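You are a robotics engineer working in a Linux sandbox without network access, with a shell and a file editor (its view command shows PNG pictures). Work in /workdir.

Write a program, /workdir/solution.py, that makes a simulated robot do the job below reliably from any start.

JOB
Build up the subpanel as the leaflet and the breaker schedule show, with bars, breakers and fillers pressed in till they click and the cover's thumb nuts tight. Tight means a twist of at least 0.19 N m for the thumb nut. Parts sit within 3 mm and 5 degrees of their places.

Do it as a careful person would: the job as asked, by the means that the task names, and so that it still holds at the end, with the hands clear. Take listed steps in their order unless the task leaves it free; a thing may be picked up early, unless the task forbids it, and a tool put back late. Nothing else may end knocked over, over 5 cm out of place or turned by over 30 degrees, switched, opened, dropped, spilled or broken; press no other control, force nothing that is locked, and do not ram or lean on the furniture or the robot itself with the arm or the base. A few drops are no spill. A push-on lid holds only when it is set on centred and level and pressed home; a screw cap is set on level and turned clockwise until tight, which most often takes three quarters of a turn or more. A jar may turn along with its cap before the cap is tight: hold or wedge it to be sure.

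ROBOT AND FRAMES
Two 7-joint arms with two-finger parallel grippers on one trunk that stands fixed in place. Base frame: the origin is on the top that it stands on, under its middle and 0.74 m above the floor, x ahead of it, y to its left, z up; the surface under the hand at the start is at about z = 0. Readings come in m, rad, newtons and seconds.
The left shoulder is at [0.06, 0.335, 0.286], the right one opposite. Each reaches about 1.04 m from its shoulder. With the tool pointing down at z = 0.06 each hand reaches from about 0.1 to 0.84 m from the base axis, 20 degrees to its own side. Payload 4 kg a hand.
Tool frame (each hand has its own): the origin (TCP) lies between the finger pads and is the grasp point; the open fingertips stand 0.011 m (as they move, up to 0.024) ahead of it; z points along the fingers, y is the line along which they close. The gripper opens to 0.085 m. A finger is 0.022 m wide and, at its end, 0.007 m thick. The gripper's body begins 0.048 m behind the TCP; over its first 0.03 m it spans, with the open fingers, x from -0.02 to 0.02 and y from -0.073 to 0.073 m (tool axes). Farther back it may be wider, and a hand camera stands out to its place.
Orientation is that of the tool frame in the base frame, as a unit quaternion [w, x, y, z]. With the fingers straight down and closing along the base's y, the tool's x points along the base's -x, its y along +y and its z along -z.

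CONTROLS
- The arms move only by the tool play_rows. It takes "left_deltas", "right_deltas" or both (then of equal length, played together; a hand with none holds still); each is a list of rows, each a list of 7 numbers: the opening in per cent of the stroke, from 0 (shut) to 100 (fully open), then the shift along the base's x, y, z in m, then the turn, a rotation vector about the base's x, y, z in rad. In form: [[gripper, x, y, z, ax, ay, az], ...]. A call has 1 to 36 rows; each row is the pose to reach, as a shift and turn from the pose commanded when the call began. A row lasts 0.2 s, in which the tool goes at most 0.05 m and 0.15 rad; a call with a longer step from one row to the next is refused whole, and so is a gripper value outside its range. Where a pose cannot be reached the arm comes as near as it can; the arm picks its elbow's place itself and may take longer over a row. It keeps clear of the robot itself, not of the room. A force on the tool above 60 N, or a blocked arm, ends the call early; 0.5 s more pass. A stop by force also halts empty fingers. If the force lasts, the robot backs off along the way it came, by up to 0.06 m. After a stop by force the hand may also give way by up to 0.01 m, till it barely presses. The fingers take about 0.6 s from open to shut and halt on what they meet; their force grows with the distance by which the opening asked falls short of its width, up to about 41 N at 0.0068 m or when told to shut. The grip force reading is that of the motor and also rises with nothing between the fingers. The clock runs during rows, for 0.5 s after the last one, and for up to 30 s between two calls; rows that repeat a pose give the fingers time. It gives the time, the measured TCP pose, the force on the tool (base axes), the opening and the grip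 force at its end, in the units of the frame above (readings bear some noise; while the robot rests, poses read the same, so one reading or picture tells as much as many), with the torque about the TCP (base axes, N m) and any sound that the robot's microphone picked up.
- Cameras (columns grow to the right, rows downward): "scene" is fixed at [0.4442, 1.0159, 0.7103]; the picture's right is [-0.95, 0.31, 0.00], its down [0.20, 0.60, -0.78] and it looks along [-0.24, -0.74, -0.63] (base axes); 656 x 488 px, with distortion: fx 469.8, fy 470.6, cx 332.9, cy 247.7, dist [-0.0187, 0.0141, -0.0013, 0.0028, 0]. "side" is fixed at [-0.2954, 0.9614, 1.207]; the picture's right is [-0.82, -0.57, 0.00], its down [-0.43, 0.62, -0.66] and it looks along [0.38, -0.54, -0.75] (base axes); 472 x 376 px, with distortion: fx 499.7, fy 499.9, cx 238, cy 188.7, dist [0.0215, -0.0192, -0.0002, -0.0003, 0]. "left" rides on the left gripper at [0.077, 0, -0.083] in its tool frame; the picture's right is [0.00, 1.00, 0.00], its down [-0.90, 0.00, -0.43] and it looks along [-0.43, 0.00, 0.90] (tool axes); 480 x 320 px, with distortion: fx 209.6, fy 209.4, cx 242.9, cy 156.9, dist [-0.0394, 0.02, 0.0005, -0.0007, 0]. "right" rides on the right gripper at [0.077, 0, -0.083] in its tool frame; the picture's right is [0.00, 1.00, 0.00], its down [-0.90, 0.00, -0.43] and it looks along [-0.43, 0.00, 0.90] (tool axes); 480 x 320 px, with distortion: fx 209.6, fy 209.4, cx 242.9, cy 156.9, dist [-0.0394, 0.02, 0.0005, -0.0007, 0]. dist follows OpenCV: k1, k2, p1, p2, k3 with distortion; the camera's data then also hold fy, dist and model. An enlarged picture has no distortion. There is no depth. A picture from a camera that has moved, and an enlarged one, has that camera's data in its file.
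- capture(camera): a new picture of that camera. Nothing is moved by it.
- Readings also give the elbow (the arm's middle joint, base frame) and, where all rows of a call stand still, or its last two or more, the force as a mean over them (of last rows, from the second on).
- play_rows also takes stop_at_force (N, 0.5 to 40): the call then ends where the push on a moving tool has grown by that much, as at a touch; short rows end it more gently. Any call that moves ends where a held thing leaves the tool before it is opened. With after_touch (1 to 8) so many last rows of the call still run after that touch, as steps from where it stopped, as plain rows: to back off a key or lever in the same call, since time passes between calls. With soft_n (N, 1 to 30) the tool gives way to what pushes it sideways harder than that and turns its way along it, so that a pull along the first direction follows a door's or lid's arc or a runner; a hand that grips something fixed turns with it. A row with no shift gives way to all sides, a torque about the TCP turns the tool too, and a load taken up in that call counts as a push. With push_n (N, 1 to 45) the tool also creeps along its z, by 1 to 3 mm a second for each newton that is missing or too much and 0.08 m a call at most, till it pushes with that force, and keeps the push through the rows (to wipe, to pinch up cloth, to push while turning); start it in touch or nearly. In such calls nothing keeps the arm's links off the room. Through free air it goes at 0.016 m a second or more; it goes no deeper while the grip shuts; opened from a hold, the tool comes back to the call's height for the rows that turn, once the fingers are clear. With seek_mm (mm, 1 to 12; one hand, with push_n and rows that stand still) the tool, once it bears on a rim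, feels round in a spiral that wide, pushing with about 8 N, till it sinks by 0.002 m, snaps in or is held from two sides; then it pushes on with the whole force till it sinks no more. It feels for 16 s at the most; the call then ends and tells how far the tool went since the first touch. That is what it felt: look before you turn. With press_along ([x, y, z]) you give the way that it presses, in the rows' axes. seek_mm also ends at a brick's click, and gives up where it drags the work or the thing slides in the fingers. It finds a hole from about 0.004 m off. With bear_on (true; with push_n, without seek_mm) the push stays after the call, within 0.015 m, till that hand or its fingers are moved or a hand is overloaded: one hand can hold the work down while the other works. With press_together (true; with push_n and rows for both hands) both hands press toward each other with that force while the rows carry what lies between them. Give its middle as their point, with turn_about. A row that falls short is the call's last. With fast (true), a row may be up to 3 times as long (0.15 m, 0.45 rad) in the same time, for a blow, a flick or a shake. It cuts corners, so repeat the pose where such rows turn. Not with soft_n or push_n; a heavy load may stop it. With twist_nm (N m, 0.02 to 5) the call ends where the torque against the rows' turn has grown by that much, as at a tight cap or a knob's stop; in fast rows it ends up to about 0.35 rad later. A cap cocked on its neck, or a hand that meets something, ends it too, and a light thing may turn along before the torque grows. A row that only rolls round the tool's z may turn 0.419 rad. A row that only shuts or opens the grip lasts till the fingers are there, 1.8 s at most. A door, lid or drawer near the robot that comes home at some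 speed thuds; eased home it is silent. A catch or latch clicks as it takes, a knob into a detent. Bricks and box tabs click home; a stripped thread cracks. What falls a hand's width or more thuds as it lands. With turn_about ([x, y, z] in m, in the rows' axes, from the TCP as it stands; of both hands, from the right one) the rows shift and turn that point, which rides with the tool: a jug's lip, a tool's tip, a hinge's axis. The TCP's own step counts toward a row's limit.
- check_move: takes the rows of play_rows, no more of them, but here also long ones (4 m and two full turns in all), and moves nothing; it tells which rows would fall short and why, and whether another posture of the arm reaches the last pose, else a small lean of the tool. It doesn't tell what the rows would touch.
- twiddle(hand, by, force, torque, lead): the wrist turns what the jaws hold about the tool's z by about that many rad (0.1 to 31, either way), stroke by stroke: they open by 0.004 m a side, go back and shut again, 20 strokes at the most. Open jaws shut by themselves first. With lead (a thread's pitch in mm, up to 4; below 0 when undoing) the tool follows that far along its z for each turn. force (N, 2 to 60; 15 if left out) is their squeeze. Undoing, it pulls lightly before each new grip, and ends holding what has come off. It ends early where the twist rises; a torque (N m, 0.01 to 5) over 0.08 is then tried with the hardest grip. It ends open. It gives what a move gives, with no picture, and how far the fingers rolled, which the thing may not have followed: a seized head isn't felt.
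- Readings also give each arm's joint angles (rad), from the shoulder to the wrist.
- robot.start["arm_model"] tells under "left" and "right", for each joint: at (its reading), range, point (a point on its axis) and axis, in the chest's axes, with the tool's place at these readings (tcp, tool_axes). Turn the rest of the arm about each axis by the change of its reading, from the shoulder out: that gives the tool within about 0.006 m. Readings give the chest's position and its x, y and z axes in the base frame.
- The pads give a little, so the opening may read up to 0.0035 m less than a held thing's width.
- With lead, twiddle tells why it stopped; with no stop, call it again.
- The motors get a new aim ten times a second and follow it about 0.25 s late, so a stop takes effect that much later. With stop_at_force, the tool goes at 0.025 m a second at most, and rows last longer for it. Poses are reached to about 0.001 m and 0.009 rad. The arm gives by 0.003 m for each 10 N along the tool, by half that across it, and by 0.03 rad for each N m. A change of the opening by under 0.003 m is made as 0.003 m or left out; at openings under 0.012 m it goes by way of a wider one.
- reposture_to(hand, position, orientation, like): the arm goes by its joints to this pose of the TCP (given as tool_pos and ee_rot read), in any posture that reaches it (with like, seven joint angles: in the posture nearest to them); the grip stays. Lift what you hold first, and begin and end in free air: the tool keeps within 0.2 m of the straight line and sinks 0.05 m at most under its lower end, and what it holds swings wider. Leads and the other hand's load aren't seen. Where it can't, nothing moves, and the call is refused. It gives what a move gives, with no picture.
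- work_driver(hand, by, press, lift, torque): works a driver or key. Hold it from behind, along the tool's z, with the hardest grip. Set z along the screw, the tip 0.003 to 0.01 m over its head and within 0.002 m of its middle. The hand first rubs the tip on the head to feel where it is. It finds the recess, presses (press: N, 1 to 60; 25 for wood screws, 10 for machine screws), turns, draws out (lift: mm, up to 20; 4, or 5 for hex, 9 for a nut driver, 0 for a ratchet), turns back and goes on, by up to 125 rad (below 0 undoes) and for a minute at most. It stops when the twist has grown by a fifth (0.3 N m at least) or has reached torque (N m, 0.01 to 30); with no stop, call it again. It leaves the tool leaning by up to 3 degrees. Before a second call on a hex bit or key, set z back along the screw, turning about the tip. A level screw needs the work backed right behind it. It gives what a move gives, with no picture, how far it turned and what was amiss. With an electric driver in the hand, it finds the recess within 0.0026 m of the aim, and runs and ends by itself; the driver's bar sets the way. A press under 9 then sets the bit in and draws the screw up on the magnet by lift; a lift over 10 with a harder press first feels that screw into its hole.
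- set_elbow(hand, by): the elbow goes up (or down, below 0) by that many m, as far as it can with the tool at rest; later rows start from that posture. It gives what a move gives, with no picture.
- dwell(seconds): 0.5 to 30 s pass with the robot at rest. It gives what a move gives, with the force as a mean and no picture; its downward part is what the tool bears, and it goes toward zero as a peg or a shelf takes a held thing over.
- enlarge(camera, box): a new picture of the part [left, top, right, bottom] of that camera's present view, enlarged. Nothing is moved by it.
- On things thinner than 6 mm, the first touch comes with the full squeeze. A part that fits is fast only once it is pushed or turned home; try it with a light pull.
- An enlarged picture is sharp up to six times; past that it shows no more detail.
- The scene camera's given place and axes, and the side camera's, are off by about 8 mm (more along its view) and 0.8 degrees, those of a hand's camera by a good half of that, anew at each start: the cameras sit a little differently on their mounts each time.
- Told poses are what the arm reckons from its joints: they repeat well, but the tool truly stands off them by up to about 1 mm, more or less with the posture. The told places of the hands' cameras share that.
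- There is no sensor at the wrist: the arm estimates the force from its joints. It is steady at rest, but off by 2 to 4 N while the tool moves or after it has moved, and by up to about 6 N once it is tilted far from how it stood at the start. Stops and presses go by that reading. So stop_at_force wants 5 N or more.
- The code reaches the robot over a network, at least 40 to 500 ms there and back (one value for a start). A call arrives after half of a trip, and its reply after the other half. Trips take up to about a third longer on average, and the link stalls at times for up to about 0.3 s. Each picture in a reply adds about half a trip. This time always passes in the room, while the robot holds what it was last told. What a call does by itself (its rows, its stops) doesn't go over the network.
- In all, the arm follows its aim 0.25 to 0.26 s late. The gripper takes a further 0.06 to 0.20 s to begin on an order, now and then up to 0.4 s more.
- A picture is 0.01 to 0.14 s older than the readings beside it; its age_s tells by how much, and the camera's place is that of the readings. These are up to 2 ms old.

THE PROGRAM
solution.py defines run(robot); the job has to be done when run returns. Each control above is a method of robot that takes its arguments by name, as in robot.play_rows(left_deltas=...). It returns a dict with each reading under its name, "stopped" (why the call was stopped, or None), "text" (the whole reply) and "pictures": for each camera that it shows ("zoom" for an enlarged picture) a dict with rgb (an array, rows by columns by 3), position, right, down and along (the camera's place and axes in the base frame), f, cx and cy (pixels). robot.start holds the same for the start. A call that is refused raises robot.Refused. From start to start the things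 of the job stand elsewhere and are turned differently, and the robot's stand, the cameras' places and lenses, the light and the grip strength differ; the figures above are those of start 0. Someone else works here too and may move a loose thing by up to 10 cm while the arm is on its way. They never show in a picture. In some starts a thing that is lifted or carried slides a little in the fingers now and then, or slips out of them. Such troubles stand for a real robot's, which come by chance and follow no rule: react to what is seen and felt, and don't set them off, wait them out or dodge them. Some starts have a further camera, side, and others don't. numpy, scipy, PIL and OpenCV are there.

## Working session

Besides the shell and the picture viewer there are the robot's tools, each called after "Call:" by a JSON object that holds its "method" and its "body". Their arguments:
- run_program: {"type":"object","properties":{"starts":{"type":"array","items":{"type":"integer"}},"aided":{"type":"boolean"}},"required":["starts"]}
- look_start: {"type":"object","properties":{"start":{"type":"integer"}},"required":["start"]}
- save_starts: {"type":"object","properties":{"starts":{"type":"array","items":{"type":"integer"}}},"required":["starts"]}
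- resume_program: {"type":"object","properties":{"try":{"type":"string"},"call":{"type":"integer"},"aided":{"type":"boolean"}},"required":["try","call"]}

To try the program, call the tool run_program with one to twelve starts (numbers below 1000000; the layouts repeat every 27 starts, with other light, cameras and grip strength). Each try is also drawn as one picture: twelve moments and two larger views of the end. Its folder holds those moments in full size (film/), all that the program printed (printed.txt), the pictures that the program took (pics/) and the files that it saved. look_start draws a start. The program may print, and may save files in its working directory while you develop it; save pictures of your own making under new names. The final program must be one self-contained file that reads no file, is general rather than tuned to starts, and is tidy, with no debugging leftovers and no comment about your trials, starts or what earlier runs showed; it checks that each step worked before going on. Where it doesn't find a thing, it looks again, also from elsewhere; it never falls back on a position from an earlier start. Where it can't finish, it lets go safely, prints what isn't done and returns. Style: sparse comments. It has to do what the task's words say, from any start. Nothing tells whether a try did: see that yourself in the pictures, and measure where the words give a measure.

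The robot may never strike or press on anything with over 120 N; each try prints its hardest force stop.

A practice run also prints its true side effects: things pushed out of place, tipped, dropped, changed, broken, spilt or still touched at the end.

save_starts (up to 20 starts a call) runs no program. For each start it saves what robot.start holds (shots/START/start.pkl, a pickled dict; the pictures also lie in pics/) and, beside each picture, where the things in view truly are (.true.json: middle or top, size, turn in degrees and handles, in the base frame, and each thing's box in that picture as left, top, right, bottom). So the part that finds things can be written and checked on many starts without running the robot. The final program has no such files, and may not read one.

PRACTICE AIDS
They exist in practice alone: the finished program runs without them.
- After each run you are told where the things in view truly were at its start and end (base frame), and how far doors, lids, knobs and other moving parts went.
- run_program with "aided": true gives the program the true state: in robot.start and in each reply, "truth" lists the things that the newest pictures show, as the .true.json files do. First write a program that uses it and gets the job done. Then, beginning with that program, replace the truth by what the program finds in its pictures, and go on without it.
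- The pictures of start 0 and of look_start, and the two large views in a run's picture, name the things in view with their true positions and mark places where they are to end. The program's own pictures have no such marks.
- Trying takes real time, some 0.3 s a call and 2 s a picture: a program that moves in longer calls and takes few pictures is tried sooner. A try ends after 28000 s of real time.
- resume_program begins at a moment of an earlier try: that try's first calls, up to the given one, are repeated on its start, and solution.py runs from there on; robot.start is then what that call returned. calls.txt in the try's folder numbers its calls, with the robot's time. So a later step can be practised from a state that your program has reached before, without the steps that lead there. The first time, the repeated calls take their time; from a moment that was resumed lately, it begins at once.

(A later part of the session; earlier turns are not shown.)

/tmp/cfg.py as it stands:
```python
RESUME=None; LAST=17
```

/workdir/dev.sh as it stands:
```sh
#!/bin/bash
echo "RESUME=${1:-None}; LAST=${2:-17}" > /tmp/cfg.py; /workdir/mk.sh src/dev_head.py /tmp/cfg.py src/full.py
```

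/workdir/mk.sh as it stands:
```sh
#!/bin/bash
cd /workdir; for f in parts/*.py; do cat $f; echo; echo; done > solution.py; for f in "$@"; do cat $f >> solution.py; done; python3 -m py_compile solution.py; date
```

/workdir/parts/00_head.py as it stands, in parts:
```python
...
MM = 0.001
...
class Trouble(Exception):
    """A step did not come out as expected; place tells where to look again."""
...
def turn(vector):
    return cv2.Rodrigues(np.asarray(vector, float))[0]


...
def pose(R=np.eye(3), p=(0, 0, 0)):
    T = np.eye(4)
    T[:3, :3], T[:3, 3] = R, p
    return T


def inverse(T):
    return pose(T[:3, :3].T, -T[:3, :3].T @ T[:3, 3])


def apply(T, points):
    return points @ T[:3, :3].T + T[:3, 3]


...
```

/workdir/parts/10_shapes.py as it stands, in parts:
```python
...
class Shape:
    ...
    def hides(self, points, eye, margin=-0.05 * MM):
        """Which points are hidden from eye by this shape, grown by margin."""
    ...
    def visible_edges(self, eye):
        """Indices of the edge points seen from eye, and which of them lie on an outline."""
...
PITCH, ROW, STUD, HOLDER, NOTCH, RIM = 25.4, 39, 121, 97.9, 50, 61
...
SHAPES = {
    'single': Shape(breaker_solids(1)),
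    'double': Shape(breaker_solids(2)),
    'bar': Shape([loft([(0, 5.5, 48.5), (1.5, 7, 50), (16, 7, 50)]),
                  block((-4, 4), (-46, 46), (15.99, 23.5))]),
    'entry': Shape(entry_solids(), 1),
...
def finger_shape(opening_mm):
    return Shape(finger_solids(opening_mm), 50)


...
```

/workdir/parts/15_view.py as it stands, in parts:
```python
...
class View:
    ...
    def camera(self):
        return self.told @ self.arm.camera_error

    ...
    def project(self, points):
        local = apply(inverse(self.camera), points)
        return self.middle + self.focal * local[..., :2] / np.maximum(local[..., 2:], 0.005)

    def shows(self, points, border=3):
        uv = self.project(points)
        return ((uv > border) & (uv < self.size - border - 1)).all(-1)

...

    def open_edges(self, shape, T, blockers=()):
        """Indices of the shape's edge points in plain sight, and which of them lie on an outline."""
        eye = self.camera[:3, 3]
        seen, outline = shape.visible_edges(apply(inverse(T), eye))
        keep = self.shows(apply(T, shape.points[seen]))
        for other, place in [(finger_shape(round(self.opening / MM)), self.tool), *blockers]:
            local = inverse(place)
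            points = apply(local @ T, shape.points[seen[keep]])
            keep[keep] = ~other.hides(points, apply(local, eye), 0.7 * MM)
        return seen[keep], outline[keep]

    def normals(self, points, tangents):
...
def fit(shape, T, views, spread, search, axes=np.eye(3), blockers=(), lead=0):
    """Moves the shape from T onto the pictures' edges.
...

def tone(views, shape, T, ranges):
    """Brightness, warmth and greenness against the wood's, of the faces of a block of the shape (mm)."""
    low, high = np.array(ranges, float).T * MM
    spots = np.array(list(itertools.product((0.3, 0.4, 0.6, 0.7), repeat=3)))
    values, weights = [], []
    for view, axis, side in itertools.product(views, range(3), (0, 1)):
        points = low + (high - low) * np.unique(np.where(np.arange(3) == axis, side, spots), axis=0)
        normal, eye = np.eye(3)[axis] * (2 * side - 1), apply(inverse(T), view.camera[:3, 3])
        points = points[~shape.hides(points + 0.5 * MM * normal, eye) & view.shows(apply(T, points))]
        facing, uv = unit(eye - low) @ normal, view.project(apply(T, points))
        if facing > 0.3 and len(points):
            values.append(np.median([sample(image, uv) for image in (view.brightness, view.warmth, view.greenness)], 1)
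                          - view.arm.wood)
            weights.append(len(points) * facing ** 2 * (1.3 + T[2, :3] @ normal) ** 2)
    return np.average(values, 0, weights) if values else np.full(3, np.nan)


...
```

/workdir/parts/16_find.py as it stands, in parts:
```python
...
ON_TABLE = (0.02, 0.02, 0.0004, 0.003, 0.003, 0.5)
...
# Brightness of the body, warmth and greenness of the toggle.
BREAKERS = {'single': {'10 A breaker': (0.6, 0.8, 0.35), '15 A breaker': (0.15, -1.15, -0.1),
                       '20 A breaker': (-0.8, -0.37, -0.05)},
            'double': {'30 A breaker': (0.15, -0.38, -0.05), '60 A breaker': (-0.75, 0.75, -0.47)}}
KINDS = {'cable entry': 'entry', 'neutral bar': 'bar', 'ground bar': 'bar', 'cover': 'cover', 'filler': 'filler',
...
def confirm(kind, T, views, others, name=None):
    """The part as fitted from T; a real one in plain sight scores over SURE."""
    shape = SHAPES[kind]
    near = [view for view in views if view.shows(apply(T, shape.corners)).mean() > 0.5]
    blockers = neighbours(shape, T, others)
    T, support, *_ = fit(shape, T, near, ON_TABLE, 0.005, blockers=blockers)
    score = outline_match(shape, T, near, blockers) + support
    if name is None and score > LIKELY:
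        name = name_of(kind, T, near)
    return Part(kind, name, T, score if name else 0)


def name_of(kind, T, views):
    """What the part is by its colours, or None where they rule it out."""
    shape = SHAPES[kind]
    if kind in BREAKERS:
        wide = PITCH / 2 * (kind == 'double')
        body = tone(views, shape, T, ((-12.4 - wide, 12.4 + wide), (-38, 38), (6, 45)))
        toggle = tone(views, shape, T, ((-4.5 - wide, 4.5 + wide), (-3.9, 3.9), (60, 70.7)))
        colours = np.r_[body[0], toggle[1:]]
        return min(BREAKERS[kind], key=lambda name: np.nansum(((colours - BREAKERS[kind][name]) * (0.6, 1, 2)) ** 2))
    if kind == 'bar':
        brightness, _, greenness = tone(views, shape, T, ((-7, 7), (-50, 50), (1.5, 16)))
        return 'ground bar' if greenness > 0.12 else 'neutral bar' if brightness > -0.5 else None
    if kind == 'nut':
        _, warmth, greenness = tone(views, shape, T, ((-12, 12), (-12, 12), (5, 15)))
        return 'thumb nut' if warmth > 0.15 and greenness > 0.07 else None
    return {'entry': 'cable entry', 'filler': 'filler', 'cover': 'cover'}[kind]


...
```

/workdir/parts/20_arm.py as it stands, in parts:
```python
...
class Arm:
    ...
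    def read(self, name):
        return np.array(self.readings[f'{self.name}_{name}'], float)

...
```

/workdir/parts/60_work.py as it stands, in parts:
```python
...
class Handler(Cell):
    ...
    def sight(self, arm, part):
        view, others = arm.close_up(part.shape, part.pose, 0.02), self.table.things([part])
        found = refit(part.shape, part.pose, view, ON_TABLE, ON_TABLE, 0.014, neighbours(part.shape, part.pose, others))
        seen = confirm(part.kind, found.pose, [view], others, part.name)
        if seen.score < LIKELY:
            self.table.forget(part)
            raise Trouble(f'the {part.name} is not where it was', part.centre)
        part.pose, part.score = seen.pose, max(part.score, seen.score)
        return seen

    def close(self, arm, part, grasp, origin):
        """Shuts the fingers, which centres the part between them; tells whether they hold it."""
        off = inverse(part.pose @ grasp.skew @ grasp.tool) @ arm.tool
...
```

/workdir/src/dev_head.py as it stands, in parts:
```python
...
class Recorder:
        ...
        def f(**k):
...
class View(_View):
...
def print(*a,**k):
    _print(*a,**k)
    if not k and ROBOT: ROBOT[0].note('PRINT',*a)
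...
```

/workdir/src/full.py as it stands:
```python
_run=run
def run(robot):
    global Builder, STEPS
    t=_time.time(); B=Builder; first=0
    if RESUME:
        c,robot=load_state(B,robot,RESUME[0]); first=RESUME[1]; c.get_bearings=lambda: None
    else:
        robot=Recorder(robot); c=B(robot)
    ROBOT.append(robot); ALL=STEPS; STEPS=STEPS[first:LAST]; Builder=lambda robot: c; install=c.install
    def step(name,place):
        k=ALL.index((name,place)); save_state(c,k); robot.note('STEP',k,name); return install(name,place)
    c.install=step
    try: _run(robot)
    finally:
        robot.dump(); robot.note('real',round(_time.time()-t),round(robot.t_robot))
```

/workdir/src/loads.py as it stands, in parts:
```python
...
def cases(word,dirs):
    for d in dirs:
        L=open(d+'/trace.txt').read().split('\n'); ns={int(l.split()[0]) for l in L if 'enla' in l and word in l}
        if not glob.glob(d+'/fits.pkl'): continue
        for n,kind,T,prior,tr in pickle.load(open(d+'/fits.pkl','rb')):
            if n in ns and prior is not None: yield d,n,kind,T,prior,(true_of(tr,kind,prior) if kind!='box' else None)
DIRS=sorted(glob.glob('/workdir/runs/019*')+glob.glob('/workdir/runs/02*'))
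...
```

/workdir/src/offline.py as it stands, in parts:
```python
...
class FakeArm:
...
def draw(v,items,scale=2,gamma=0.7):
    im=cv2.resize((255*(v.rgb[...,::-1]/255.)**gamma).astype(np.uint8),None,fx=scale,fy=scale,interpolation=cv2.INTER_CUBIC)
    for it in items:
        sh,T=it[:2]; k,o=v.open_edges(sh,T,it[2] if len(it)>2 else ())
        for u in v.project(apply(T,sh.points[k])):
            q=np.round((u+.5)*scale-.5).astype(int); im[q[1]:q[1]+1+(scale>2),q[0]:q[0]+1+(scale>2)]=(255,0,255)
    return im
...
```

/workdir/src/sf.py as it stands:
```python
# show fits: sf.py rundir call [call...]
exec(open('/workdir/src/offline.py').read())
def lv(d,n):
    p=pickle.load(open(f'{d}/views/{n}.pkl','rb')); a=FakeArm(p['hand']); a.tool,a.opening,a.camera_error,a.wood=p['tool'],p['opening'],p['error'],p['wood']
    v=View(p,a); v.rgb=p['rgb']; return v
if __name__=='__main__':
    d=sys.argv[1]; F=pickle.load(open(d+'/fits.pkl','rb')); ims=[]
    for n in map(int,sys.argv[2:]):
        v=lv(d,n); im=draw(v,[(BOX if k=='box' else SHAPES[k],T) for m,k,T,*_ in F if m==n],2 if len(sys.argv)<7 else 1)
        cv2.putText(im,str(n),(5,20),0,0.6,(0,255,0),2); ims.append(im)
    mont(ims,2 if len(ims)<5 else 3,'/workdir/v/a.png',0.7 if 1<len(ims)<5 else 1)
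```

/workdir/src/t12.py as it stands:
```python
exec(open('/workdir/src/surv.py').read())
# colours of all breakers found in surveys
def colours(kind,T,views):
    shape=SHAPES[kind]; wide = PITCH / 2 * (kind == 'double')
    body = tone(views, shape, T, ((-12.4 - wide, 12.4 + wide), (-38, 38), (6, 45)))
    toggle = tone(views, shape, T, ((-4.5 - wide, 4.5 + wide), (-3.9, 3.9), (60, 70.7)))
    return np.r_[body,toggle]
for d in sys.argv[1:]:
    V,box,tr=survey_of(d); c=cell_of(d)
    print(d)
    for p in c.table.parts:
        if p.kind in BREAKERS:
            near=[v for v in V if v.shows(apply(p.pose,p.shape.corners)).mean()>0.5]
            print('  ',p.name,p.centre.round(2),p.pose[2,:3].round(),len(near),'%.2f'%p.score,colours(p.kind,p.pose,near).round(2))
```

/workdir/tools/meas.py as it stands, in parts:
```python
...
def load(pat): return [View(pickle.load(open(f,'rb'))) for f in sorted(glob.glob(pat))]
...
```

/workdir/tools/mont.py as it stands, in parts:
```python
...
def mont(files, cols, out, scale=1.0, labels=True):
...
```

View /workdir/v/a.png

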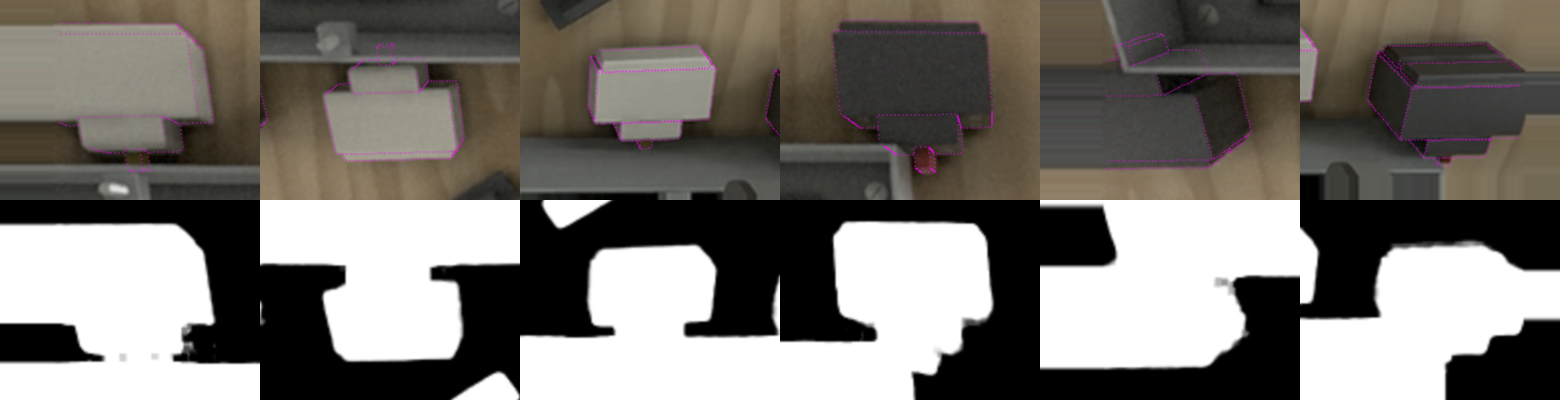

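```bash
cd /workdir && python3 - <<'EOF'
import re
def sub(f,a,b,n=1):
    s=open(f).read(); assert s.count(a)>=1,(f,a); open(f,'w').write(s.replace(a,b) if n==0 else s.replace(a,b,n))
sub('parts/15_view.py','''        seen, outline = shape.visible_edges(apply(inverse(T), eye))
        keep = self.shows(apply(T, shape.points[seen]))
        for other, place in [(finger_shape(round(self.opening / MM)), self.tool), *blockers]:
            local = inverse(place)
            points = apply(local @ T, shape.points[seen[keep]])
            keep[keep] = ~other.hides(points, apply(local, eye), 0.7 * MM)
        return seen[keep], outline[keep]
''','''        seen, outline = shape.visible_edges(apply(inverse(T), self.camera[:3, 3]))
        keep = self.in_sight(apply(T, shape.points[seen]), blockers)
        return seen[keep], outline[keep]
''')
sub('parts/15_view.py','''    def open_edges(self, shape, T, blockers=()):
        """Indices of the shape's edge points in plain sight, and which of them lie on an outline."""
        eye = self.camera[:3, 3]
''','''    def in_sight(self, points, blockers):
        keep = self.shows(points)
        for other, place in [(finger_shape(round(self.opening / MM)), self.tool), *blockers]:
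            local = inverse(place)
            keep[keep] = ~other.hides(apply(local, points[keep]), apply(local, self.camera[:3, 3]), 0.7 * MM)
        return keep

    def open_edges(self, shape, T, blockers=()):
        """Indices of the shape's edge points in plain sight, and which of them lie on an outline."""
''')
sub('parts/15_view.py','def tone(views, shape, T, ranges):','def tone(views, shape, T, ranges, blockers):')
sub('parts/15_view.py','& view.shows(apply(T, points))]','& view.in_sight(apply(T, points), blockers)]')
sub('parts/16_find.py','name = name_of(kind, T, near)','name = name_of(kind, T, near, blockers)')
sub('parts/16_find.py','def name_of(kind, T, views):','def name_of(kind, T, views, blockers):')
s=open('parts/16_find.py').read()
s=re.sub(r'(= tone\(views, shape, T, .*\)\))\)\n',r'\1, blockers)\n',s)
open('parts/16_find.py','w').write(s)
EOF
grep -n "tone(" parts/*.py; cat src/loads.py
sed -i 's/def colours(kind,T,views):/def colours(kind,T,views,B):/; s/(6, 45)))/(6, 45)),B)/; s/(60, 70.7)))/(60, 70.7)),B)/; s/colours(p.kind,p.pose,near)/colours(p.kind,p.pose,near,neighbours(p.shape,p.pose,c.table.things([p])))/' src/t12.py
sed -i "s/print('  ',p.name,/print('  ',name_of(p.kind,p.pose,near,neighbours(p.shape,p.pose,c.table.things([p]))),/" src/t12.py
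OMP_NUM_THREADS=1 timeout 570 python3 src/t12.py $(cat layouts.txt) > /tmp/cols.txt; grep -c . /tmp/cols.txt; for n in 10 15 20 30 60; do echo $n; grep " $n A" /tmp/cols.txt | sed 's/.*\] [0-9] [0-9.]* \[//; s/\]//' | python3 -c "
import sys,numpy as np
a=np.array([[float(x) for x in l.split()] for l in sys.stdin]); np.set_printoptions(precision=2,suppress=True); print(len(a),np.isnan(a).sum(0)); print(np.nanpercentile(a,[0,10,50,90,100],axis=0))"; done
```

```text
parts/15_view.py:203:def tone(views, shape, T, ranges, blockers):
parts/15_view.py:220:def wood_tone(views):
parts/16_find.py:142:        body = tone(views, shape, T, ((-12.4 - wide, 12.4 + wide), (-38, 38), (6, 45)), blockers)
parts/16_find.py:143:        toggle = tone(views, shape, T, ((-4.5 - wide, 4.5 + wide), (-3.9, 3.9), (60, 70.7)), blockers)
parts/16_find.py:147:        brightness, _, greenness = tone(views, shape, T, ((-7, 7), (-50, 50), (1.5, 16)), blockers)
parts/16_find.py:150:        _, warmth, greenness = tone(views, shape, T, ((-12, 12), (-12, 12), (5, 15)), blockers)
parts/50_hands.py:89:                    arm.wood = wood_tone(own[-1:]) if arm.wood is None else arm.wood
parts/50_hands.py:95:            arm.wood = wood_tone(own)
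import sys; _a=sys.argv; sys.argv=sys.argv[:1]
exec(open('/workdir/src/sf.py').read().split("if __name__")[0]); sys.argv=_a
import re
def true_of(tr,kind,T):
    tr=tr['things'] if isinstance(tr,dict) else tr or []
    c=apply(T,SHAPES[kind].centre); return min((t for t in tr if KIND.get(t['name'])==kind),key=lambda t:np.linalg.norm(c-t['centre']),default=None)
def cases(word,dirs):
    for d in dirs:
        L=open(d+'/trace.txt').read().split('\n'); ns={int(l.split()[0]) for l in L if 'enla' in l and word in l}
        if not glob.glob(d+'/fits.pkl'): continue
        for n,kind,T,prior,tr in pickle.load(open(d+'/fits.pkl','rb')):
            if n in ns and prior is not None: yield d,n,kind,T,prior,(true_of(tr,kind,prior) if kind!='box' else None)
DIRS=sorted(glob.glob('/workdir/runs/019*')+glob.glob('/workdir/runs/02*'))
if __name__=='__main__':
    E=[]
    for d,n,kind,T,P,t in cases('look_at_load',DIRS):
        if t is None: continue
        e=(t['centre']-apply(P,SHAPES[kind].centre))*1000; tilt=np.degrees(np.arccos(P[2,2]))
        if np.linalg.norm(e)>50: continue
        tool=pickle.load(open(f'{d}/views/{n}.pkl','rb'))['tool']; E.append(e@tool[:3,:3])
        if np.linalg.norm(e)>4.5 or abs(t['tilt']-tilt)>3.5: print(d[-11:],n,kind,'world',e.round(0),'tool',(e@tool[:3,:3]).round(0),'tilt',t['tilt'],round(tilt),'lean',round(np.degrees(np.arccos(-tool[2,2]))))
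    print(len(E),np.median(E,0),np.std(E,0))
242
10
27 [0 0 0 0 0 0]
[[ 0.04 -0.4  -0.05 -1.19  0.23  0.13]
 [ 0.41 -0.38 -0.04 -0.84  0.44  0.19]
 [ 0.57 -0.38 -0.04 -0.18  0.79  0.35]
 [ 0.65 -0.36 -0.03  0.07  1.1   0.47]
 [ 0.69 -0.32 -0.02  0.27  1.2   0.52]]
15
54 [1 1 1 0 0 0]
[[-0.47 -0.5  -0.06 -1.71 -1.43 -0.13]
 [-0.04 -0.48 -0.05 -1.06 -1.37 -0.12]
 [ 0.13 -0.46 -0.05 -0.63 -1.2  -0.1 ]
 [ 0.26 -0.45 -0.04 -0.23 -0.96 -0.07]
 [ 0.4  -0.41 -0.03 -0.06 -0.71 -0.06]]
20
80 [1 1 1 0 0 0]
[[-1.69 -0.47 -0.07 -2.13 -0.48 -0.07]
 [-1.16 -0.46 -0.07 -1.55 -0.44 -0.07]
 [-0.84 -0.44 -0.06 -1.02 -0.39 -0.05]
 [-0.63 -0.39 -0.04 -0.64 -0.32 -0.03]
 [-0.49 -0.22 -0.03 -0.36 -0.26  0.01]]
30
27 [0 0 0 0 0 0]
[[-0.39 -0.49 -0.05 -1.68 -0.45 -0.06]
 [-0.05 -0.47 -0.05 -1.65 -0.41 -0.05]
 [ 0.14 -0.46 -0.05 -1.05 -0.36 -0.05]
 [ 0.21 -0.45 -0.04 -0.8  -0.31 -0.03]
 [ 0.3  -0.35 -0.04 -0.42 -0.23 -0.01]]
60
27 [1 1 1 0 0 0]
[[-1.31 -0.46 -0.07 -1.49  0.37 -0.55]
 [-1.07 -0.46 -0.07 -1.22  0.55 -0.54]
 [-0.87 -0.44 -0.06 -0.81  0.77 -0.5 ]
 [-0.66 -0.41 -0.05 -0.44  0.9  -0.41]
 [-0.59 -0.24 -0.03 -0.22  1.08 -0.39]]
```

```bash
cd /workdir && python3 - <<'EOF'
def sub(f,a,b,n=1):
    s=open(f).read(); assert s.count(a)>=1,(f,a); open(f,'w').write(s.replace(a,b) if n==0 else s.replace(a,b,n))
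sub('parts/16_find.py',"""{'10 A breaker': (0.6, 0.8, 0.35), '15 A breaker': (0.15, -1.15, -0.1),
                       '20 A breaker': (-0.8, -0.37, -0.05)},
            'double': {'30 A breaker': (0.15, -0.38, -0.05), '60 A breaker': (-0.75, 0.75, -0.47)}}""",
"""{'10 A breaker': (0.5, 0.5, 0.2), '15 A breaker': (0.1, -1, -0.1),
                       '20 A breaker': (-0.8, -0.38, -0.05)},
            'double': {'30 A breaker': (0.1, -0.38, -0.05), '60 A breaker': (-0.8, 0.5, -0.4)}}""")
EOF
cat src/sf.py | head -30
cat > src/t10.py <<'EOF'
exec(open('/workdir/src/loads.py').read().split("if __name__")[0])
def colours(kind,T,views,B):
    shape=SHAPES[kind]; wide = PITCH / 2 * (kind == 'double')
    body = tone(views, shape, T, ((-12.4 - wide, 12.4 + wide), (-38, 38), (6, 45)),B)
    toggle = tone(views, shape, T, ((-4.5 - wide, 4.5 + wide), (-3.9, 3.9), (60, 70.7)),B)
    return np.r_[body[0],toggle[1:]]
R={}
for d,n,kind,T,P,t in cases('sight',DIRS):
    if kind in BREAKERS:
        L=open(d+'/trace.txt').read().split('\n'); i=next(i for i,l in enumerate(L) if l.startswith(f'{n} ')); nm=L[i+1].split()[1]
        p=pickle.load(open(f'{d}/views/{n}.pkl','rb')); a=FakeArm(p['hand']); a.tool,a.opening,a.camera_error,a.wood=p['tool'],p['opening'],p['error'],p['wood']; v=View(p,a)
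        R.setdefault((nm,T[2,2]>0.97),[]).append(colours(kind,T,[v],[]))
        if name_of(kind,T,[v],[])[:2]!=nm: print(d,n,nm,name_of(kind,T,[v],[]),T[2,2].round(),R[(nm,T[2,2]>0.97)][-1])
for k in sorted(R): print(k,len(R[k]),np.isnan(R[k]).sum(0),*np.nanpercentile(R[k],[0,50,100],axis=0))
EOF
OMP_NUM_THREADS=1 timeout 570 python3 src/t10.py
```

```text
# show fits: sf.py rundir call [call...]
exec(open('/workdir/src/offline.py').read())
def lv(d,n):
    p=pickle.load(open(f'{d}/views/{n}.pkl','rb')); a=FakeArm(p['hand']); a.tool,a.opening,a.camera_error,a.wood=p['tool'],p['opening'],p['error'],p['wood']
    v=View(p,a); v.rgb=p['rgb']; return v
if __name__=='__main__':
    d=sys.argv[1]; F=pickle.load(open(d+'/fits.pkl','rb')); ims=[]
    for n in map(int,sys.argv[2:]):
        v=lv(d,n); im=draw(v,[(BOX if k=='box' else SHAPES[k],T) for m,k,T,*_ in F if m==n],2 if len(sys.argv)<7 else 1)
        cv2.putText(im,str(n),(5,20),0,0.6,(0,255,0),2); ims.append(im)
    mont(ims,2 if len(ims)<5 else 3,'/workdir/v/a.png',0.7 if 1<len(ims)<5 else 1)Traceback (most recent call last):
  File "/workdir/src/t10.py", line 1, in <module>
    exec(open('/workdir/src/loads.py').read().split("if __name__")[0])
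    ~~~~^^^^^^^^^^^^^^^^^^^^^^^^^^^^^^^^^^^^^^^^^^^^^^^^^^^^^^^^^^^^^^
  File "<string>", line 2
    exec(open('/workdir/src/sf.py').read().split("
                                                 ^
SyntaxError: unterminated string literal (detected at line 2)
```

```bash
cd /workdir && sed -i "1s/.*/exec(open('\/workdir\/src\/loads.py').read().rsplit('if __name__',1)[0])/" src/t10.py && OMP_NUM_THREADS=1 timeout 570 python3 src/t10.py
```

```text
/workdir/runs/020_start15 393 20 15 A breaker -0.0 [-0.2  nan  nan]
/workdir/runs/020_start20 381 20 15 A breaker -0.0 [ 0.33 -0.43 -0.04]
/workdir/runs/020_start20 388 20 15 A breaker -0.0 [ 0.29 -0.41 -0.04]
/workdir/runs/020_start20 398 20 15 A breaker -0.0 [ 0.3  -0.4  -0.05]
/workdir/runs/020_start21 605 20 15 A breaker 0.0 [ 0.18 -0.44 -0.05]
('10', np.False_) 13 [0 0 0] [-0.05  1.15  0.52] [0.55 1.39 0.62] [0.72 1.73 0.77]
('10', np.True_) 8 [8 0 0] [ nan 1.15 0.5 ] [ nan 1.3  0.58] [ nan 1.53 0.69]
('15', np.False_) 24 [0 0 0] [-0.5  -1.59 -0.11] [ 0.1  -1.42 -0.07] [ 0.43 -0.71 -0.02]
('15', np.True_) 13 [12  0  0] [-0.32 -1.57 -0.08] [-0.32 -1.51 -0.05] [-0.32 -1.35 -0.03]
('20', np.False_) 35 [0 1 1] [-1.35 -0.49 -0.07] [-0.82 -0.44 -0.06] [ 0.33 -0.37 -0.03]
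('20', np.True_) 19 [17  0  0] [-1.15 -0.51 -0.07] [-0.83 -0.48 -0.06] [-0.5  -0.46 -0.06]
('30', np.False_) 16 [0 0 0] [-0.04 -0.45 -0.07] [ 0.14 -0.4  -0.04] [ 0.44 -0.3  -0.03]
('30', np.True_) 7 [7 0 0] [  nan -0.48 -0.07] [  nan -0.46 -0.06] [  nan -0.44 -0.06]
('60', np.False_) 11 [0 0 0] [-1.02  0.76 -0.64] [-0.79  1.19 -0.6 ] [ 0.69  1.39 -0.54]
('60', np.True_) 7 [6 0 0] [-0.8   0.82 -0.58] [-0.8   0.91 -0.57] [-0.8   1.02 -0.54]
numpy/lib/_nanfunctions_impl.py:1617: RuntimeWarning: All-NaN slice encountered
  return fnb._ureduce(a,
```

```bash
cd /workdir && python3 - <<'EOF'
def sub(f,a,b,n=1):
    s=open(f).read(); assert s.count(a)>=1,(f,a); open(f,'w').write(s.replace(a,b) if n==0 else s.replace(a,b,n))
sub('parts/60_work.py',"""        seen = confirm(part.kind, found.pose, [view], others, part.name)
""","""        toggle_up = part.kind in BREAKERS and part.pose[2, 2] > 0.97
        seen = confirm(part.kind, found.pose, [view], others, None if toggle_up else part.name)
""")
sub('parts/60_work.py',"""        part.pose, part.score = seen.pose, max(part.score, seen.score)
""","""        part.pose, part.score = seen.pose, max(part.score, seen.score)
        if seen.name != part.name:
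            part.name = seen.name
            raise Trouble(f'it is a {part.name}')
""")
EOF
./dev.sh
```

```text
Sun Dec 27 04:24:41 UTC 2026
```

Call:
{"method": "run_program", "body": {"starts": [25,28], "aided": true}}

```text
start 25: the program ran to its end; ended at 812 s after 340 calls; force stops 0; side effects: none; picture: runs/022_start25/film.png
truly, at the start (base frame, m): cable entry middle [0.149, 0.324, 0.017], turned -70.0 degrees; cable entry middle [0.125, 0.409, 0.017], turned -173.0 degrees; subpanel cover middle [0.391, 0.416, 0.016], turned 179.0 degrees; double breaker middle [0.205, -0.038, 0.025], turned -84.0 degrees; single breaker middle [0.443, -0.27, 0.012], turned 33.0 degrees; single breaker middle [0.481, 0.189, 0.012], turned 150.0 degrees; single breaker middle [0.332, -0.049, 0.012], turned -88.0 degrees; single breaker middle [0.301, -0.189, 0.012], turned -178.0 degrees; double breaker middle [0.553, -0.32, 0.025], turned -63.0 degrees; single breaker middle [0.331, -0.35, 0.012], turned -107.0 degrees; single breaker middle [0.483, -0.075, 0.012], turned 41.0 degrees; neutral bar middle [0.06, 0.465, 0.007], turned 172.0 degrees; ground bar middle [0.131, 0.188, 0.007], turned 52.0 degrees; filler plate middle [0.382, -0.122, 0.012], turned 124.0 degrees; thumb nut middle [0.296, -0.267, 0.008], turned -53.0 degrees; filler plate middle [0.241, -0.352, 0.012], turned 132.0 degrees
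truly, at the end (base frame, m): cable entry middle [0.424, 0.17, 0.044], turned 90.0 degrees; cable entry middle [0.122, 0.075, 0.017], turned -90.0 degrees; subpanel cover middle [0.391, 0.416, 0.016], turned 179.0 degrees; double breaker middle [0.205, -0.038, 0.025], turned -84.0 degrees; single breaker middle [0.443, -0.27, 0.012], turned 33.0 degrees; single breaker middle [0.481, 0.189, 0.012], turned 150.0 degrees; single breaker middle [0.332, -0.049, 0.012], turned -88.0 degrees; single breaker middle [0.301, -0.189, 0.012], turned -178.0 degrees; double breaker middle [0.553, -0.32, 0.025], turned -63.0 degrees; single breaker middle [0.331, -0.35, 0.012], turned -107.0 degrees; single breaker middle [0.483, -0.075, 0.012], turned 41.0 degrees; neutral bar middle [0.06, 0.465, 0.007], turned 172.0 degrees; ground bar middle [0.131, 0.188, 0.007], turned 52.0 degrees; filler plate middle [0.382, -0.122, 0.012], turned 124.0 degrees; thumb nut middle [0.296, -0.267, 0.008], turned -53.0 degrees; filler plate middle [0.241, -0.352, 0.012], turned 132.0 degrees
Trouble with the cable entry: the cable entry slipped out of the fingers
Trouble with the cable entry: the cable entry does not go into its seat
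Trouble with the cable entry: the cable entry does not go into its seat
Trouble with the cable entry: the cable entry does not go into its seat
Trouble with the cable entry: the cable entry does not go into its seat
Trouble with the cable entry: the cable entry does not go into its seat
Not done: cable entry, neutral bar, ground bar, 60 A breaker, 15 A breaker, 20 A breaker, 10 A breaker, 20 A breaker, 30 A breaker, 15 A breaker, 20 A breaker, cover, filler, filler, thumb nut, thumb nut

start 28: the program ran to its end; ended at 1473 s after 567 calls; force stops 0; side effects: none; picture: runs/022_start28/film.png
truly, at the start (base frame, m): cable entry middle [0.214, 0.184, 0.017], turned -180.0 degrees; cable entry middle [0.172, 0.271, 0.017], turned 20.0 degrees; subpanel cover middle [0.406, 0.214, 0.016], turned 178.0 degrees; double breaker middle [0.144, -0.221, 0.025], turned 124.0 degrees; single breaker middle [0.094, -0.436, 0.012], turned 99.0 degrees; single breaker middle [0.292, -0.347, 0.012], turned 70.0 degrees; single breaker middle [0.254, -0.511, 0.012], turned 25.0 degrees; single breaker middle [0.514, -0.383, 0.012], turned -126.0 degrees; double breaker middle [0.452, -0.291, 0.036], turned -90.0 degrees; single breaker middle [0.566, -0.488, 0.012], turned 89.0 degrees; single breaker middle [0.496, -0.033, 0.012], turned 151.0 degrees; neutral bar middle [0.106, 0.067, 0.007], turned 54.0 degrees; ground bar middle [0.105, -0.06, 0.007], turned -149.0 degrees; filler plate middle [0.385, -0.41, 0.012], turned 3.0 degrees; thumb nut middle [0.489, -0.186, 0.008], turned -28.0 degrees; filler plate middle [0.412, -0.474, 0.012], turned -72.0 degrees
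truly, at the end (base frame, m): cable entry middle [0.424, -0.03, 0.044], turned 91.0 degrees; cable entry middle [0.424, -0.13, 0.044], turned -90.0 degrees; subpanel cover middle [0.32, -0.08, 0.077], turned 90.0 degrees; double breaker middle [0.359, -0.029, 0.051], turned -90.0 degrees; single breaker middle [0.359, -0.067, 0.051], turned -90.0 degrees; single breaker middle [0.281, -0.042, 0.051], turned -90.0 degrees; single breaker middle [0.359, -0.118, 0.051], turned -90.0 degrees; single breaker middle [0.281, -0.144, 0.051], turned -90.0 degrees; double breaker middle [0.281, -0.08, 0.051], turned 90.0 degrees; single breaker middle [0.281, -0.118, 0.051], turned -90.0 degrees; single breaker middle [0.359, -0.093, 0.051], turned -90.0 degrees; neutral bar middle [0.32, 0.018, 0.015], turned -90.0 degrees; ground bar middle [0.32, -0.178, 0.015], turned -90.0 degrees; filler plate middle [0.359, -0.143, 0.07], turned -90.0 degrees; thumb nut middle [0.32, 0.041, 0.071], turned 156.0 degrees; filler plate middle [0.281, -0.016, 0.07], turned 90.0 degrees
Trouble with the filler: the fingers missed the filler
The subpanel is built up.
```

```bash
cd /workdir; grep -v "survey<get_bear\|travel<get_bear\|park<travel<look" runs/022_start25/trace.txt | sed -n '1,400p' | cut -c1-200 | grep -n "" | sed -n '30,125p'
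```

```text
30:53 0s enla l get_bearings 
31:55 0s enla l get_bearings 
32:57 0s enla l get_bearings 
33:59 0s enla l get_bearings 
34:61 0s enla l get_bearings 
35:    STATE 0 at call 61
36:    STEP 0 cable entry
37:    choose ('cable entry', array([0.15, 0.32, 0.02]), 'set down', 'left')
38:62 198s play l travel<reach<pick p[159.5 327.8 130.4] F[-2. -3.  0.] w47.3 
39:63 0s chec l can_follow<reach<pick 
40:64 0s enla l close_up<sight<pick 
41:    sight cable entry [-0.4 -0.1  0.1 -0.   0.1 -0. ] score 1.80 true-est [0.4 0.2 0. ] z0.017 tilt 0 yaw -70.0
42:65 200s play l pick<bring<install p[159.7 327.5 101.2] F[-3. -1.  0.] w47.3 
43:66 204s play l feel<pick<bring p[159.8 328.   30.5] F[-5. -2.  0.] w47.3 
44:67 206s play l set_grip<close<pick p[159.6 328.   30.7] F[-5. -2.  0.] w38.0 
45:68 208s play l rise<pick<bring p[160.1 328.5 131.1] F[-4. -2. -1.] w38.0 
46:69 215s play l travel<reach<set_down p[ 209.5 -126.8  129.6] F[ 1. -2.  2.] w38.0 
47:70 0s chec l can_follow<reach<set_down 
48:71 0s enla l close_up<look_at_load<set_down 
49:    load moved [-0.7  0.3  0.5 -0.   0.3  0.1] True true-est [-0.6 -0.8 -0.3] z0.116 tilt 0 yaw 120.0
50:72 218s play l set_down<bring<install p[ 208.8 -125.9  100.3] F[ 1. -1.  1.] w38.0 
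51:73 222s play l feel<set_down<bring p[ 209.5 -127.3   33.1] F[ 0. -2.  2.] w38.0 
52:74 224s play l feel<set_down<bring p[ 208.4 -127.    30.4] F[-1.  0.  3.] w38.0 
53:75 226s play l set_grip<let_go<set_down p[ 208.3 -127.    30.4] F[-0. -0.  2.] w44.4 
54:76 227s play l rise<set_down<bring p[ 209.2 -126.4  130.8] F[ 0. -3.  1.] w44.4 
55:    choose ('cable entry', array([ 0.22, -0.12,  0.02]), 'seat', 'left')
56:77 232s play l travel<reach<pick p[ 220.1 -120.1  137.8] F[-0. -4.  2.] w22.3 
57:78 0s chec l can_follow<reach<pick 
58:79 0s enla l close_up<sight<pick 
59:    sight cable entry [-0.7 -0.5 -0.1  0.   0.1 -0.2] score 1.77 true-est [-0.3 -0.5  0.2] z0.017 tilt 0 yaw 120.0
60:80 235s play l pick<bring<install p[ 218.9 -120.2  107.7] F[1. 1. 3.] w22.3 
61:81 239s play l feel<pick<bring p[ 219.  -120.7   37.7] F[-1. -1. -0.] w22.0 
62:82 240s play l set_grip<close<pick p[ 219.1 -121.    38.2] F[-1. -2.  0.] w13.3 
63:83 242s play l rise<pick<bring p[ 219.9 -120.9  138.6] F[-1.  0.  1.] w13.3 
64:84 245s play l travel<reach<lower p[422.6 170.9 138.5] F[-0. -1.  3.] w13.3 
65:85 0s chec l can_follow<reach<lower 
66:86 0s enla l close_up<look_at_load<lower 
67:    load moved [-0.1 -0.4  0.6  0.  -0.1 -0.3] True true-est [-0.   0.1  0. ] z0.117 tilt 0 yaw 90.0
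68:87 0s enla l look_at_box<lower<seat 
69:    box moved [-0.  -0.1 -0.2 -0.   0.   0. ] support 0.74
70:88 250s play l lower<seat<bring p[423.8 169.7 138.1] F[ 0. -1.  1.] w13.3 
71:89 253s play l feel<lower<seat p[422.3 170.2  72. ] F[-0. -0.  2.] w13.3 
72:90 255s play l feel<lower<seat p[422.6 170.1  65.9] F[-1. -0.  2.] w13.3 
73:    lower True gap 0.4
74:91 258s play l press<seat<bring p[423.6 169.3  65.4] F[-2.  0. 15.] w13.3 
75:92 260s play l set_grip<let_go<seat p[423.4 169.4  65.4] F[ 0. -0.  1.] w19.1 
76:93 262s play l rise<seat<bring p[423.2 169.9 160.6] F[-0. -0.  2.] w19.1 
77:94 0s enla l close_up<inspect<seat 
78:    inspect True cable entry [ 0.3 -0.   0.1  0.1  0.1 -0.2] support 0.77 | seat true-est [ 0.6 -0.2  0.1] z0.044 tilt 0 yaw 90.0
79:    STATE 1 at call 94
80:    STEP 1 cable entry
81:    choose ('cable entry', array([0.12, 0.41, 0.02]), 'set down', 'left')
82:95 267s play l travel<reach<pick p[137.7 411.3 131.3] F[-3. -2.  0.] w22.0 
83:96 0s chec l can_follow<reach<pick 
84:97 0s enla l close_up<sight<pick 
85:    sight cable entry [-0.3  0.2 -0.1  0.   0.  -0.4] score 1.61 true-est [-0.2 -0.5  0.1] z0.017 tilt 0 yaw -173.0
86:98 270s play l pick<bring<install p[138.  411.2 102. ] F[-4. -1. -1.] w22.0 
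87:99 274s play l feel<pick<bring p[138.2 410.4  31.5] F[-4. -2.  1.] w22.0 
88:100 276s play l set_grip<close<pick p[138.4 410.5  31.7] F[-4. -2.  1.] w13.3 
89:101 278s play l rise<pick<bring p[138.5 410.4 132.1] F[-4. -1. -2.] w13.3 
90:102 281s play l travel<reach<set_down p[248.4 261.  191. ] F[-3. -1.  1.] w0.0 {'stopped': 'stopped in row 10 (left hand): the held thing left the tool; the commanded pose is now the measured one', 'h
91:    PRINT Trouble with the cable entry: the cable entry slipped out of the fingers
92:103 283s play l travel<look<look_around p[307.9 272.  301.9] F[-1. -2.  2.] w85.3 
93:104 0s enla l look<look_around<install 
94:105 289s play l travel<look<look_around p[308.5 269.  301.8] F[-2. -1.  2.] w85.3 
95:106 0s enla l look<look_around<install 
96:    stock missing {} [('ca', 124, 275, 7, 1.58)]
97:    choose ('cable entry', array([0.12, 0.28, 0.01]), 'set down', 'right')
98:107 300s play l travel<park<travel p[121.7 684.2 299.4] F[-1. -0.  2.] w85.3 
99:108 301s play l travel<park<travel p[122.4 684.  299.6] F[-1. -1.  2.] w85.3 
100:109 306s repo l reposture<travel<park p[122.8 683.8 300.4] F[-1. -1. -0.] w85.3 
101:110 307s play l travel<park<travel p[122.9 683.7 300. ] F[-1. -1. -0.] w85.3 
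102:111 315s play r travel<reach<pick p[138.3 275.7 128.8] F[-1. -2.  1.] w47.3 
103:112 0s chec r can_follow<reach<pick 
104:113 0s enla r close_up<sight<pick 
105:    sight cable entry [-0.1 -1.3 -0.5 -0.  -0.   0.1] score 1.72 true-est [-0.4  1.5  0.9] z0.007 tilt 90 yaw 93.0
106:114 318s play r pick<bring<install p[140.2 274.1  96.7] F[0. 0. 1.] w47.3 
107:115 322s play r feel<pick<bring p[139.  273.8  27.7] F[-1.  0.  1.] w47.3 
108:116 324s play r set_grip<close<pick p[139.1 273.9  28.1] F[-1.  0.  1.] w38.0 
109:117 326s play r rise<pick<bring p[139.1 273.2 127.7] F[-0. -0. -1.] w38.0 
110:118 329s play r travel<reach<set_down p[ 88.2 128.1 128.3] F[-0. -1.  1.] w38.0 
111:119 330s play r travel<reach<set_down p[ 88.5 127.4 240.8] F[-0. -1. -0.] w38.0 
112:120 334s repo r reposture<travel<reach p[ 88.8 127.9 239.5] F[-0. -1. -1.] w38.0 
113:121 336s play r travel<reach<set_down p[ 89.3 126.9 128.9] F[-0. -0. -0.] w38.0 
114:122 0s chec r can_follow<reach<set_down 
115:123 0s enla r close_up<look_at_load<set_down 
116:    load moved [-0.9  1.2  0.2  0.  -0.1  0.7] True true-est [-0.5  1.   0.7] z0.108 tilt 90 yaw 120.0
117:124 339s play r set_down<bring<install p[ 88.3 129.1  98.2] F[-1. -0.  1.] w38.0 
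118:125 342s play r feel<set_down<bring p[ 88.3 128.7  30.3] F[-0. -1.  1.] w38.0 
119:126 344s play r feel<set_down<bring p[ 88.8 129.5  28.2] F[-1.  0.  1.] w38.0 
120:127 346s play r set_grip<let_go<set_down p[ 88.8 129.6  28.4] F[-1.  0.  1.] w44.1 
121:128 348s play r rise<set_down<bring p[ 88.9 129.1 128.2] F[-1.  0. -0.] w44.1 
122:    choose ('cable entry', array([0.08, 0.12, 0.01]), 'set down', 'right')
123:129 354s play r travel<reach<pick p[ 88.1 127.1 126.9] F[-1. -0.  0.] w46.7 
124:130 0s chec r can_follow<reach<pick 
125:131 0s enla r close_up<sight<pick 
```

```bash
cd /workdir && grep -v "survey<get_bear\|travel<get_bear\|park<travel<look" runs/022_start25/trace.txt | cut -c1-230 | sed -n '126,200p'
```

```text
    sight cable entry [ 0.3  1.2 -0.5  0.  -0.   0.4] score 1.87 true-est [-0.2  0.7  0.9] z0.007 tilt 90 yaw 120.0
132 357s play r pick<bring<install p[ 88.  128.5  96.6] F[0. 0. 1.] w46.7 
133 361s play r feel<pick<bring p[ 88.5 128.   25.9] F[-2.  1.  2.] w46.7 
134 363s play r set_grip<close<pick p[ 88.4 128.   25.9] F[-2.  1.  2.] w38.0 
135 365s play r rise<pick<bring p[ 88.4 127.5 126. ] F[-1. -0.  1.] w38.0 
136 371s play r travel<reach<set_down p[143.4  72.8 130.9] F[-1.  0.  1.] w38.0 
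137 0s chec r can_follow<reach<set_down 
138 0s enla r close_up<look_at_load<set_down 
    load moved [ 0.7  0.1 -0.7  0.   0.   0. ] True true-est [-0.5  0.5  0. ] z0.117 tilt 180 yaw -90.0
139 374s play r set_down<bring<install p[143.1  72.3 100.7] F[-0. -0.  2.] w38.0 
140 378s play r feel<set_down<bring p[142.9  71.9  33.5] F[-0. -1.  1.] w38.0 
141 379s play r feel<set_down<bring p[143.1  72.   30.7] F[-1. -0.  2.] w38.0 
142 381s play r set_grip<let_go<set_down p[143.   71.8  30.6] F[-1. -0.  2.] w44.1 
143 382s play r rise<set_down<bring p[143.2  71.8 131.3] F[-0. -1.  1.] w44.1 
    choose ('cable entry', array([0.12, 0.07, 0.02]), 'seat', 'right')
144 386s play r travel<reach<pick p[123.6  73.  137.9] F[-0.  0. -1.] w22.3 
145 0s chec r can_follow<reach<pick 
146 0s enla r close_up<sight<pick 
    sight cable entry [-0.3 -0.3 -0.2  0.  -0.  -0.4] score 1.71 true-est [0.3 0.3 0.3] z0.017 tilt 180 yaw -90.0
147 389s play r pick<bring<install p[123.6  70.7 107.5] F[-1. -1.  0.] w22.3 
148 393s play r feel<pick<bring p[124.1  72.5  37.9] F[-1. -0.  1.] w22.0 
149 395s play r set_grip<close<pick p[124.2  72.7  38.4] F[-0.  0.  1.] w13.3 
150 397s play r rise<pick<bring p[124.2  72.2 138.8] F[-0.  0. -1.] w13.3 
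151 399s play r travel<reach<lower p[423.5  69.7 137.2] F[-1. -0.  1.] w13.3 
152 0s chec r can_follow<reach<lower 
153 0s enla r close_up<look_at_load<lower 
    load moved [-0.1 -0.1  0.6 -0.1  0.  -0. ] True true-est [-0.4  0.3  0.6] z0.116 tilt 180 yaw -90.0
154 0s enla r look_at_box<lower<seat 
    box moved [-0.   0.2 -0.1 -0.   0.  -0.1] support 0.81
155 404s play r lower<seat<bring p[423.3  69.7 138.4] F[-0. -0.  0.] w13.3 
156 407s play r feel<lower<seat p[423.8  70.3  99.3] F[-1. -0.  1.] w13.3 {'stopped': "stopped in row 11 (right hand): the force on the tool changed by as much as was asked; the commanded pose now lies on the row's line, as far al
    lower False gap 34.2
157 409s play r feel<seat<bring p[423.6  70.  129.6] F[ 0. -0. -1.] w13.3 
158 410s play r travel<reach<lower p[422.7  69.8 138.1] F[-1.  0.  0.] w13.3 
159 0s chec r can_follow<reach<lower 
160 0s enla r close_up<look_at_load<lower 
    load moved [-0.   0.1  0.6  0.   0.   0. ] True true-est [0.3 0.1 0.3] z0.116 tilt 180 yaw -90.0
161 0s enla r look_at_box<lower<seat 
    box moved [-0.1 -0.1 -0.   0.   0.  -0. ] support 0.81
162 415s play r lower<seat<bring p[423.9  69.2 137.8] F[-0.  1.  0.] w13.3 
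163 419s play r feel<lower<seat p[423.4  70.2  73.2] F[-0. -0.  0.] w13.3 
164 421s play r feel<lower<seat p[423.4  70.6  71.4] F[-1. -0.  0.] w13.3 {'stopped': "stopped in row 4 (right hand): the force on the tool changed by as much as was asked; the commanded pose now lies on the row's line, as far alo
165 438s play r press<lower<seat p[423.7  70.5  71.2] F[-3. -2. 12.] w13.3 {'the right tool went since the first touch': [0.0001, -0.0002, -0.0001]}
    lower False gap 5.6
166 441s play r feel<seat<bring p[423.4  70.1  93.7] F[ 1.  1. -1.] w13.3 
167 442s play r travel<reach<lower p[423.5  68.5 139.4] F[-2. -0.  1.] w13.3 
168 0s chec r can_follow<reach<lower 
169 0s enla r close_up<look_at_load<lower 
    load moved [-0.1 -0.3  0.3  0.   0.  -0.2] True true-est [-0.1  0.7  1.2] z0.118 tilt 179 yaw -90.0
170 0s enla r look_at_box<lower<seat 
    box moved [-0.   0.1 -0.1  0.   0.   0. ] support 0.78
171 447s play r lower<seat<bring p[423.9  69.6 138.7] F[-0. -2. -1.] w13.3 
172 451s play r feel<lower<seat p[423.4  70.6  72.7] F[0. 1. 1.] w13.3 
173 453s play r feel<lower<seat p[423.1  70.4  71.5] F[-0. -1.  2.] w13.3 {'stopped': "stopped in row 4 (right hand): the force on the tool changed by as much as was asked; the commanded pose now lies on the row's line, as far alo
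174 470s play r press<lower<seat p[424.   70.6  71.3] F[-1. -3. 10.] w13.3 {'the right tool went since the first touch': [0.0004, -0.0001, -0.0001]}
    lower False gap 5.5
175 473s play r feel<seat<bring p[423.   70.5  95.1] F[ 2.  3. -1.] w13.3 
    PRINT Trouble with the cable entry: the cable entry does not go into its seat
176 475s play r travel<reach<set_down p[123.5  71.5 139.3] F[0. 0. 1.] w13.3 
177 0s chec r can_follow<reach<set_down 
178 0s enla r close_up<look_at_load<set_down 
    load moved [ 0.   0.7  0.3 -0.   0.   0.3] True true-est [0.  0.6 0.6] z0.117 tilt 180 yaw -91.0
179 478s play r set_down<put_down<free_hands p[123.3  72.5 109. ] F[0. 0. 1.] w13.3 
180 482s play r feel<set_down<put_down p[123.5  73.5  42.7] F[-1.  0.  0.] w13.3 
181 483s play r feel<set_down<put_down p[123.7  72.9  39.8] F[ 0. -0. -1.] w13.3 
182 485s play r set_grip<let_go<set_down p[123.7  72.8  39.8] F[ 0. -0. -1.] w19.1 
183 487s play r rise<set_down<put_down p[123.   72.8 139.9] F[-0. -1. -2.] w19.1 
    choose ('cable entry', array([0.12, 0.07, 0.02]), 'seat', 'right')
184 489s play r travel<reach<pick p[123.8  71.6 138.1] F[0. 0. 0.] w22.0 
185 0s chec r can_follow<reach<pick 
186 0s enla r close_up<sight<pick 
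    sight cable entry [-0.2  1.1 -0.2  0.   0.   0.1] score 1.73 true-est [-0.5 -0.8  1.6] z0.018 tilt 179 yaw -90.0
187 492s play r pick<bring<install p[124.5  72.8 107.1] F[ 0. -1.  1.] w22.0 
188 496s play r feel<pick<bring p[122.6  72.6  37.8] F[ 0. -0. -0.] w22.0 
189 498s play r set_grip<close<pick p[122.7  72.7  38.2] F[ 0. -0.  0.] w13.3 
```

```bash
cd /workdir && cat > src/t10.py <<'EOF'
exec(open('/workdir/src/loads.py').read().rsplit('if __name__',1)[0])
d='runs/022_start25'; ims=[]
F={n:(k,T) for n,k,T,*_ in pickle.load(open(d+'/fits.pkl','rb'))}
for n in (79,97,86,146,186,153,113,131):
    v=lv(d,n); k,T=F[n]; sh=SHAPES[k]; u=v.project(apply(T,sh.centre))
    flip=pose(turn(np.pi*Y),sh.centre-turn(np.pi*Y)@sh.centre)
    r=[fit(sh,P,[v],ON_TABLE,0.002) for P in (T,T@flip)]
    print(n,v.size,round(v.focal),[(round(f.support,2),round(f.evidence)) for f in r])
    ims.append(cv2.getRectSubPix(draw(v,[],1,0.5),(390,330),(float(u[0]),float(u[1]))))
mont(ims,4,'/workdir/v/a.png',1)
EOF
OMP_NUM_THREADS=1 timeout 570 python3 src/t10.py
```

```text
79 [480 320] 793 [(np.float64(0.8), 189), (np.float64(0.52), 110)]
97 [480 320] 511 [(np.float64(0.93), 215), (np.float64(0.58), 127)]
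86 [480 320] 528 [(np.float64(0.86), 152), (np.float64(0.56), 99)]
146 [480 320] 764 [(np.float64(0.77), 163), (np.float64(0.86), 260)]
186 [480 320] 769 [(np.float64(0.8), 161), (np.float64(0.9), 272)]
153 [480 320] 501 [(np.float64(0.77), 124), (np.float64(0.85), 212)]
113 [480 320] 808 [(np.float64(0.76), 103), (np.float64(0.92), 185)]
131 [480 320] 895 [(np.float64(0.91), 90), (np.float64(1.0), 123)]
```

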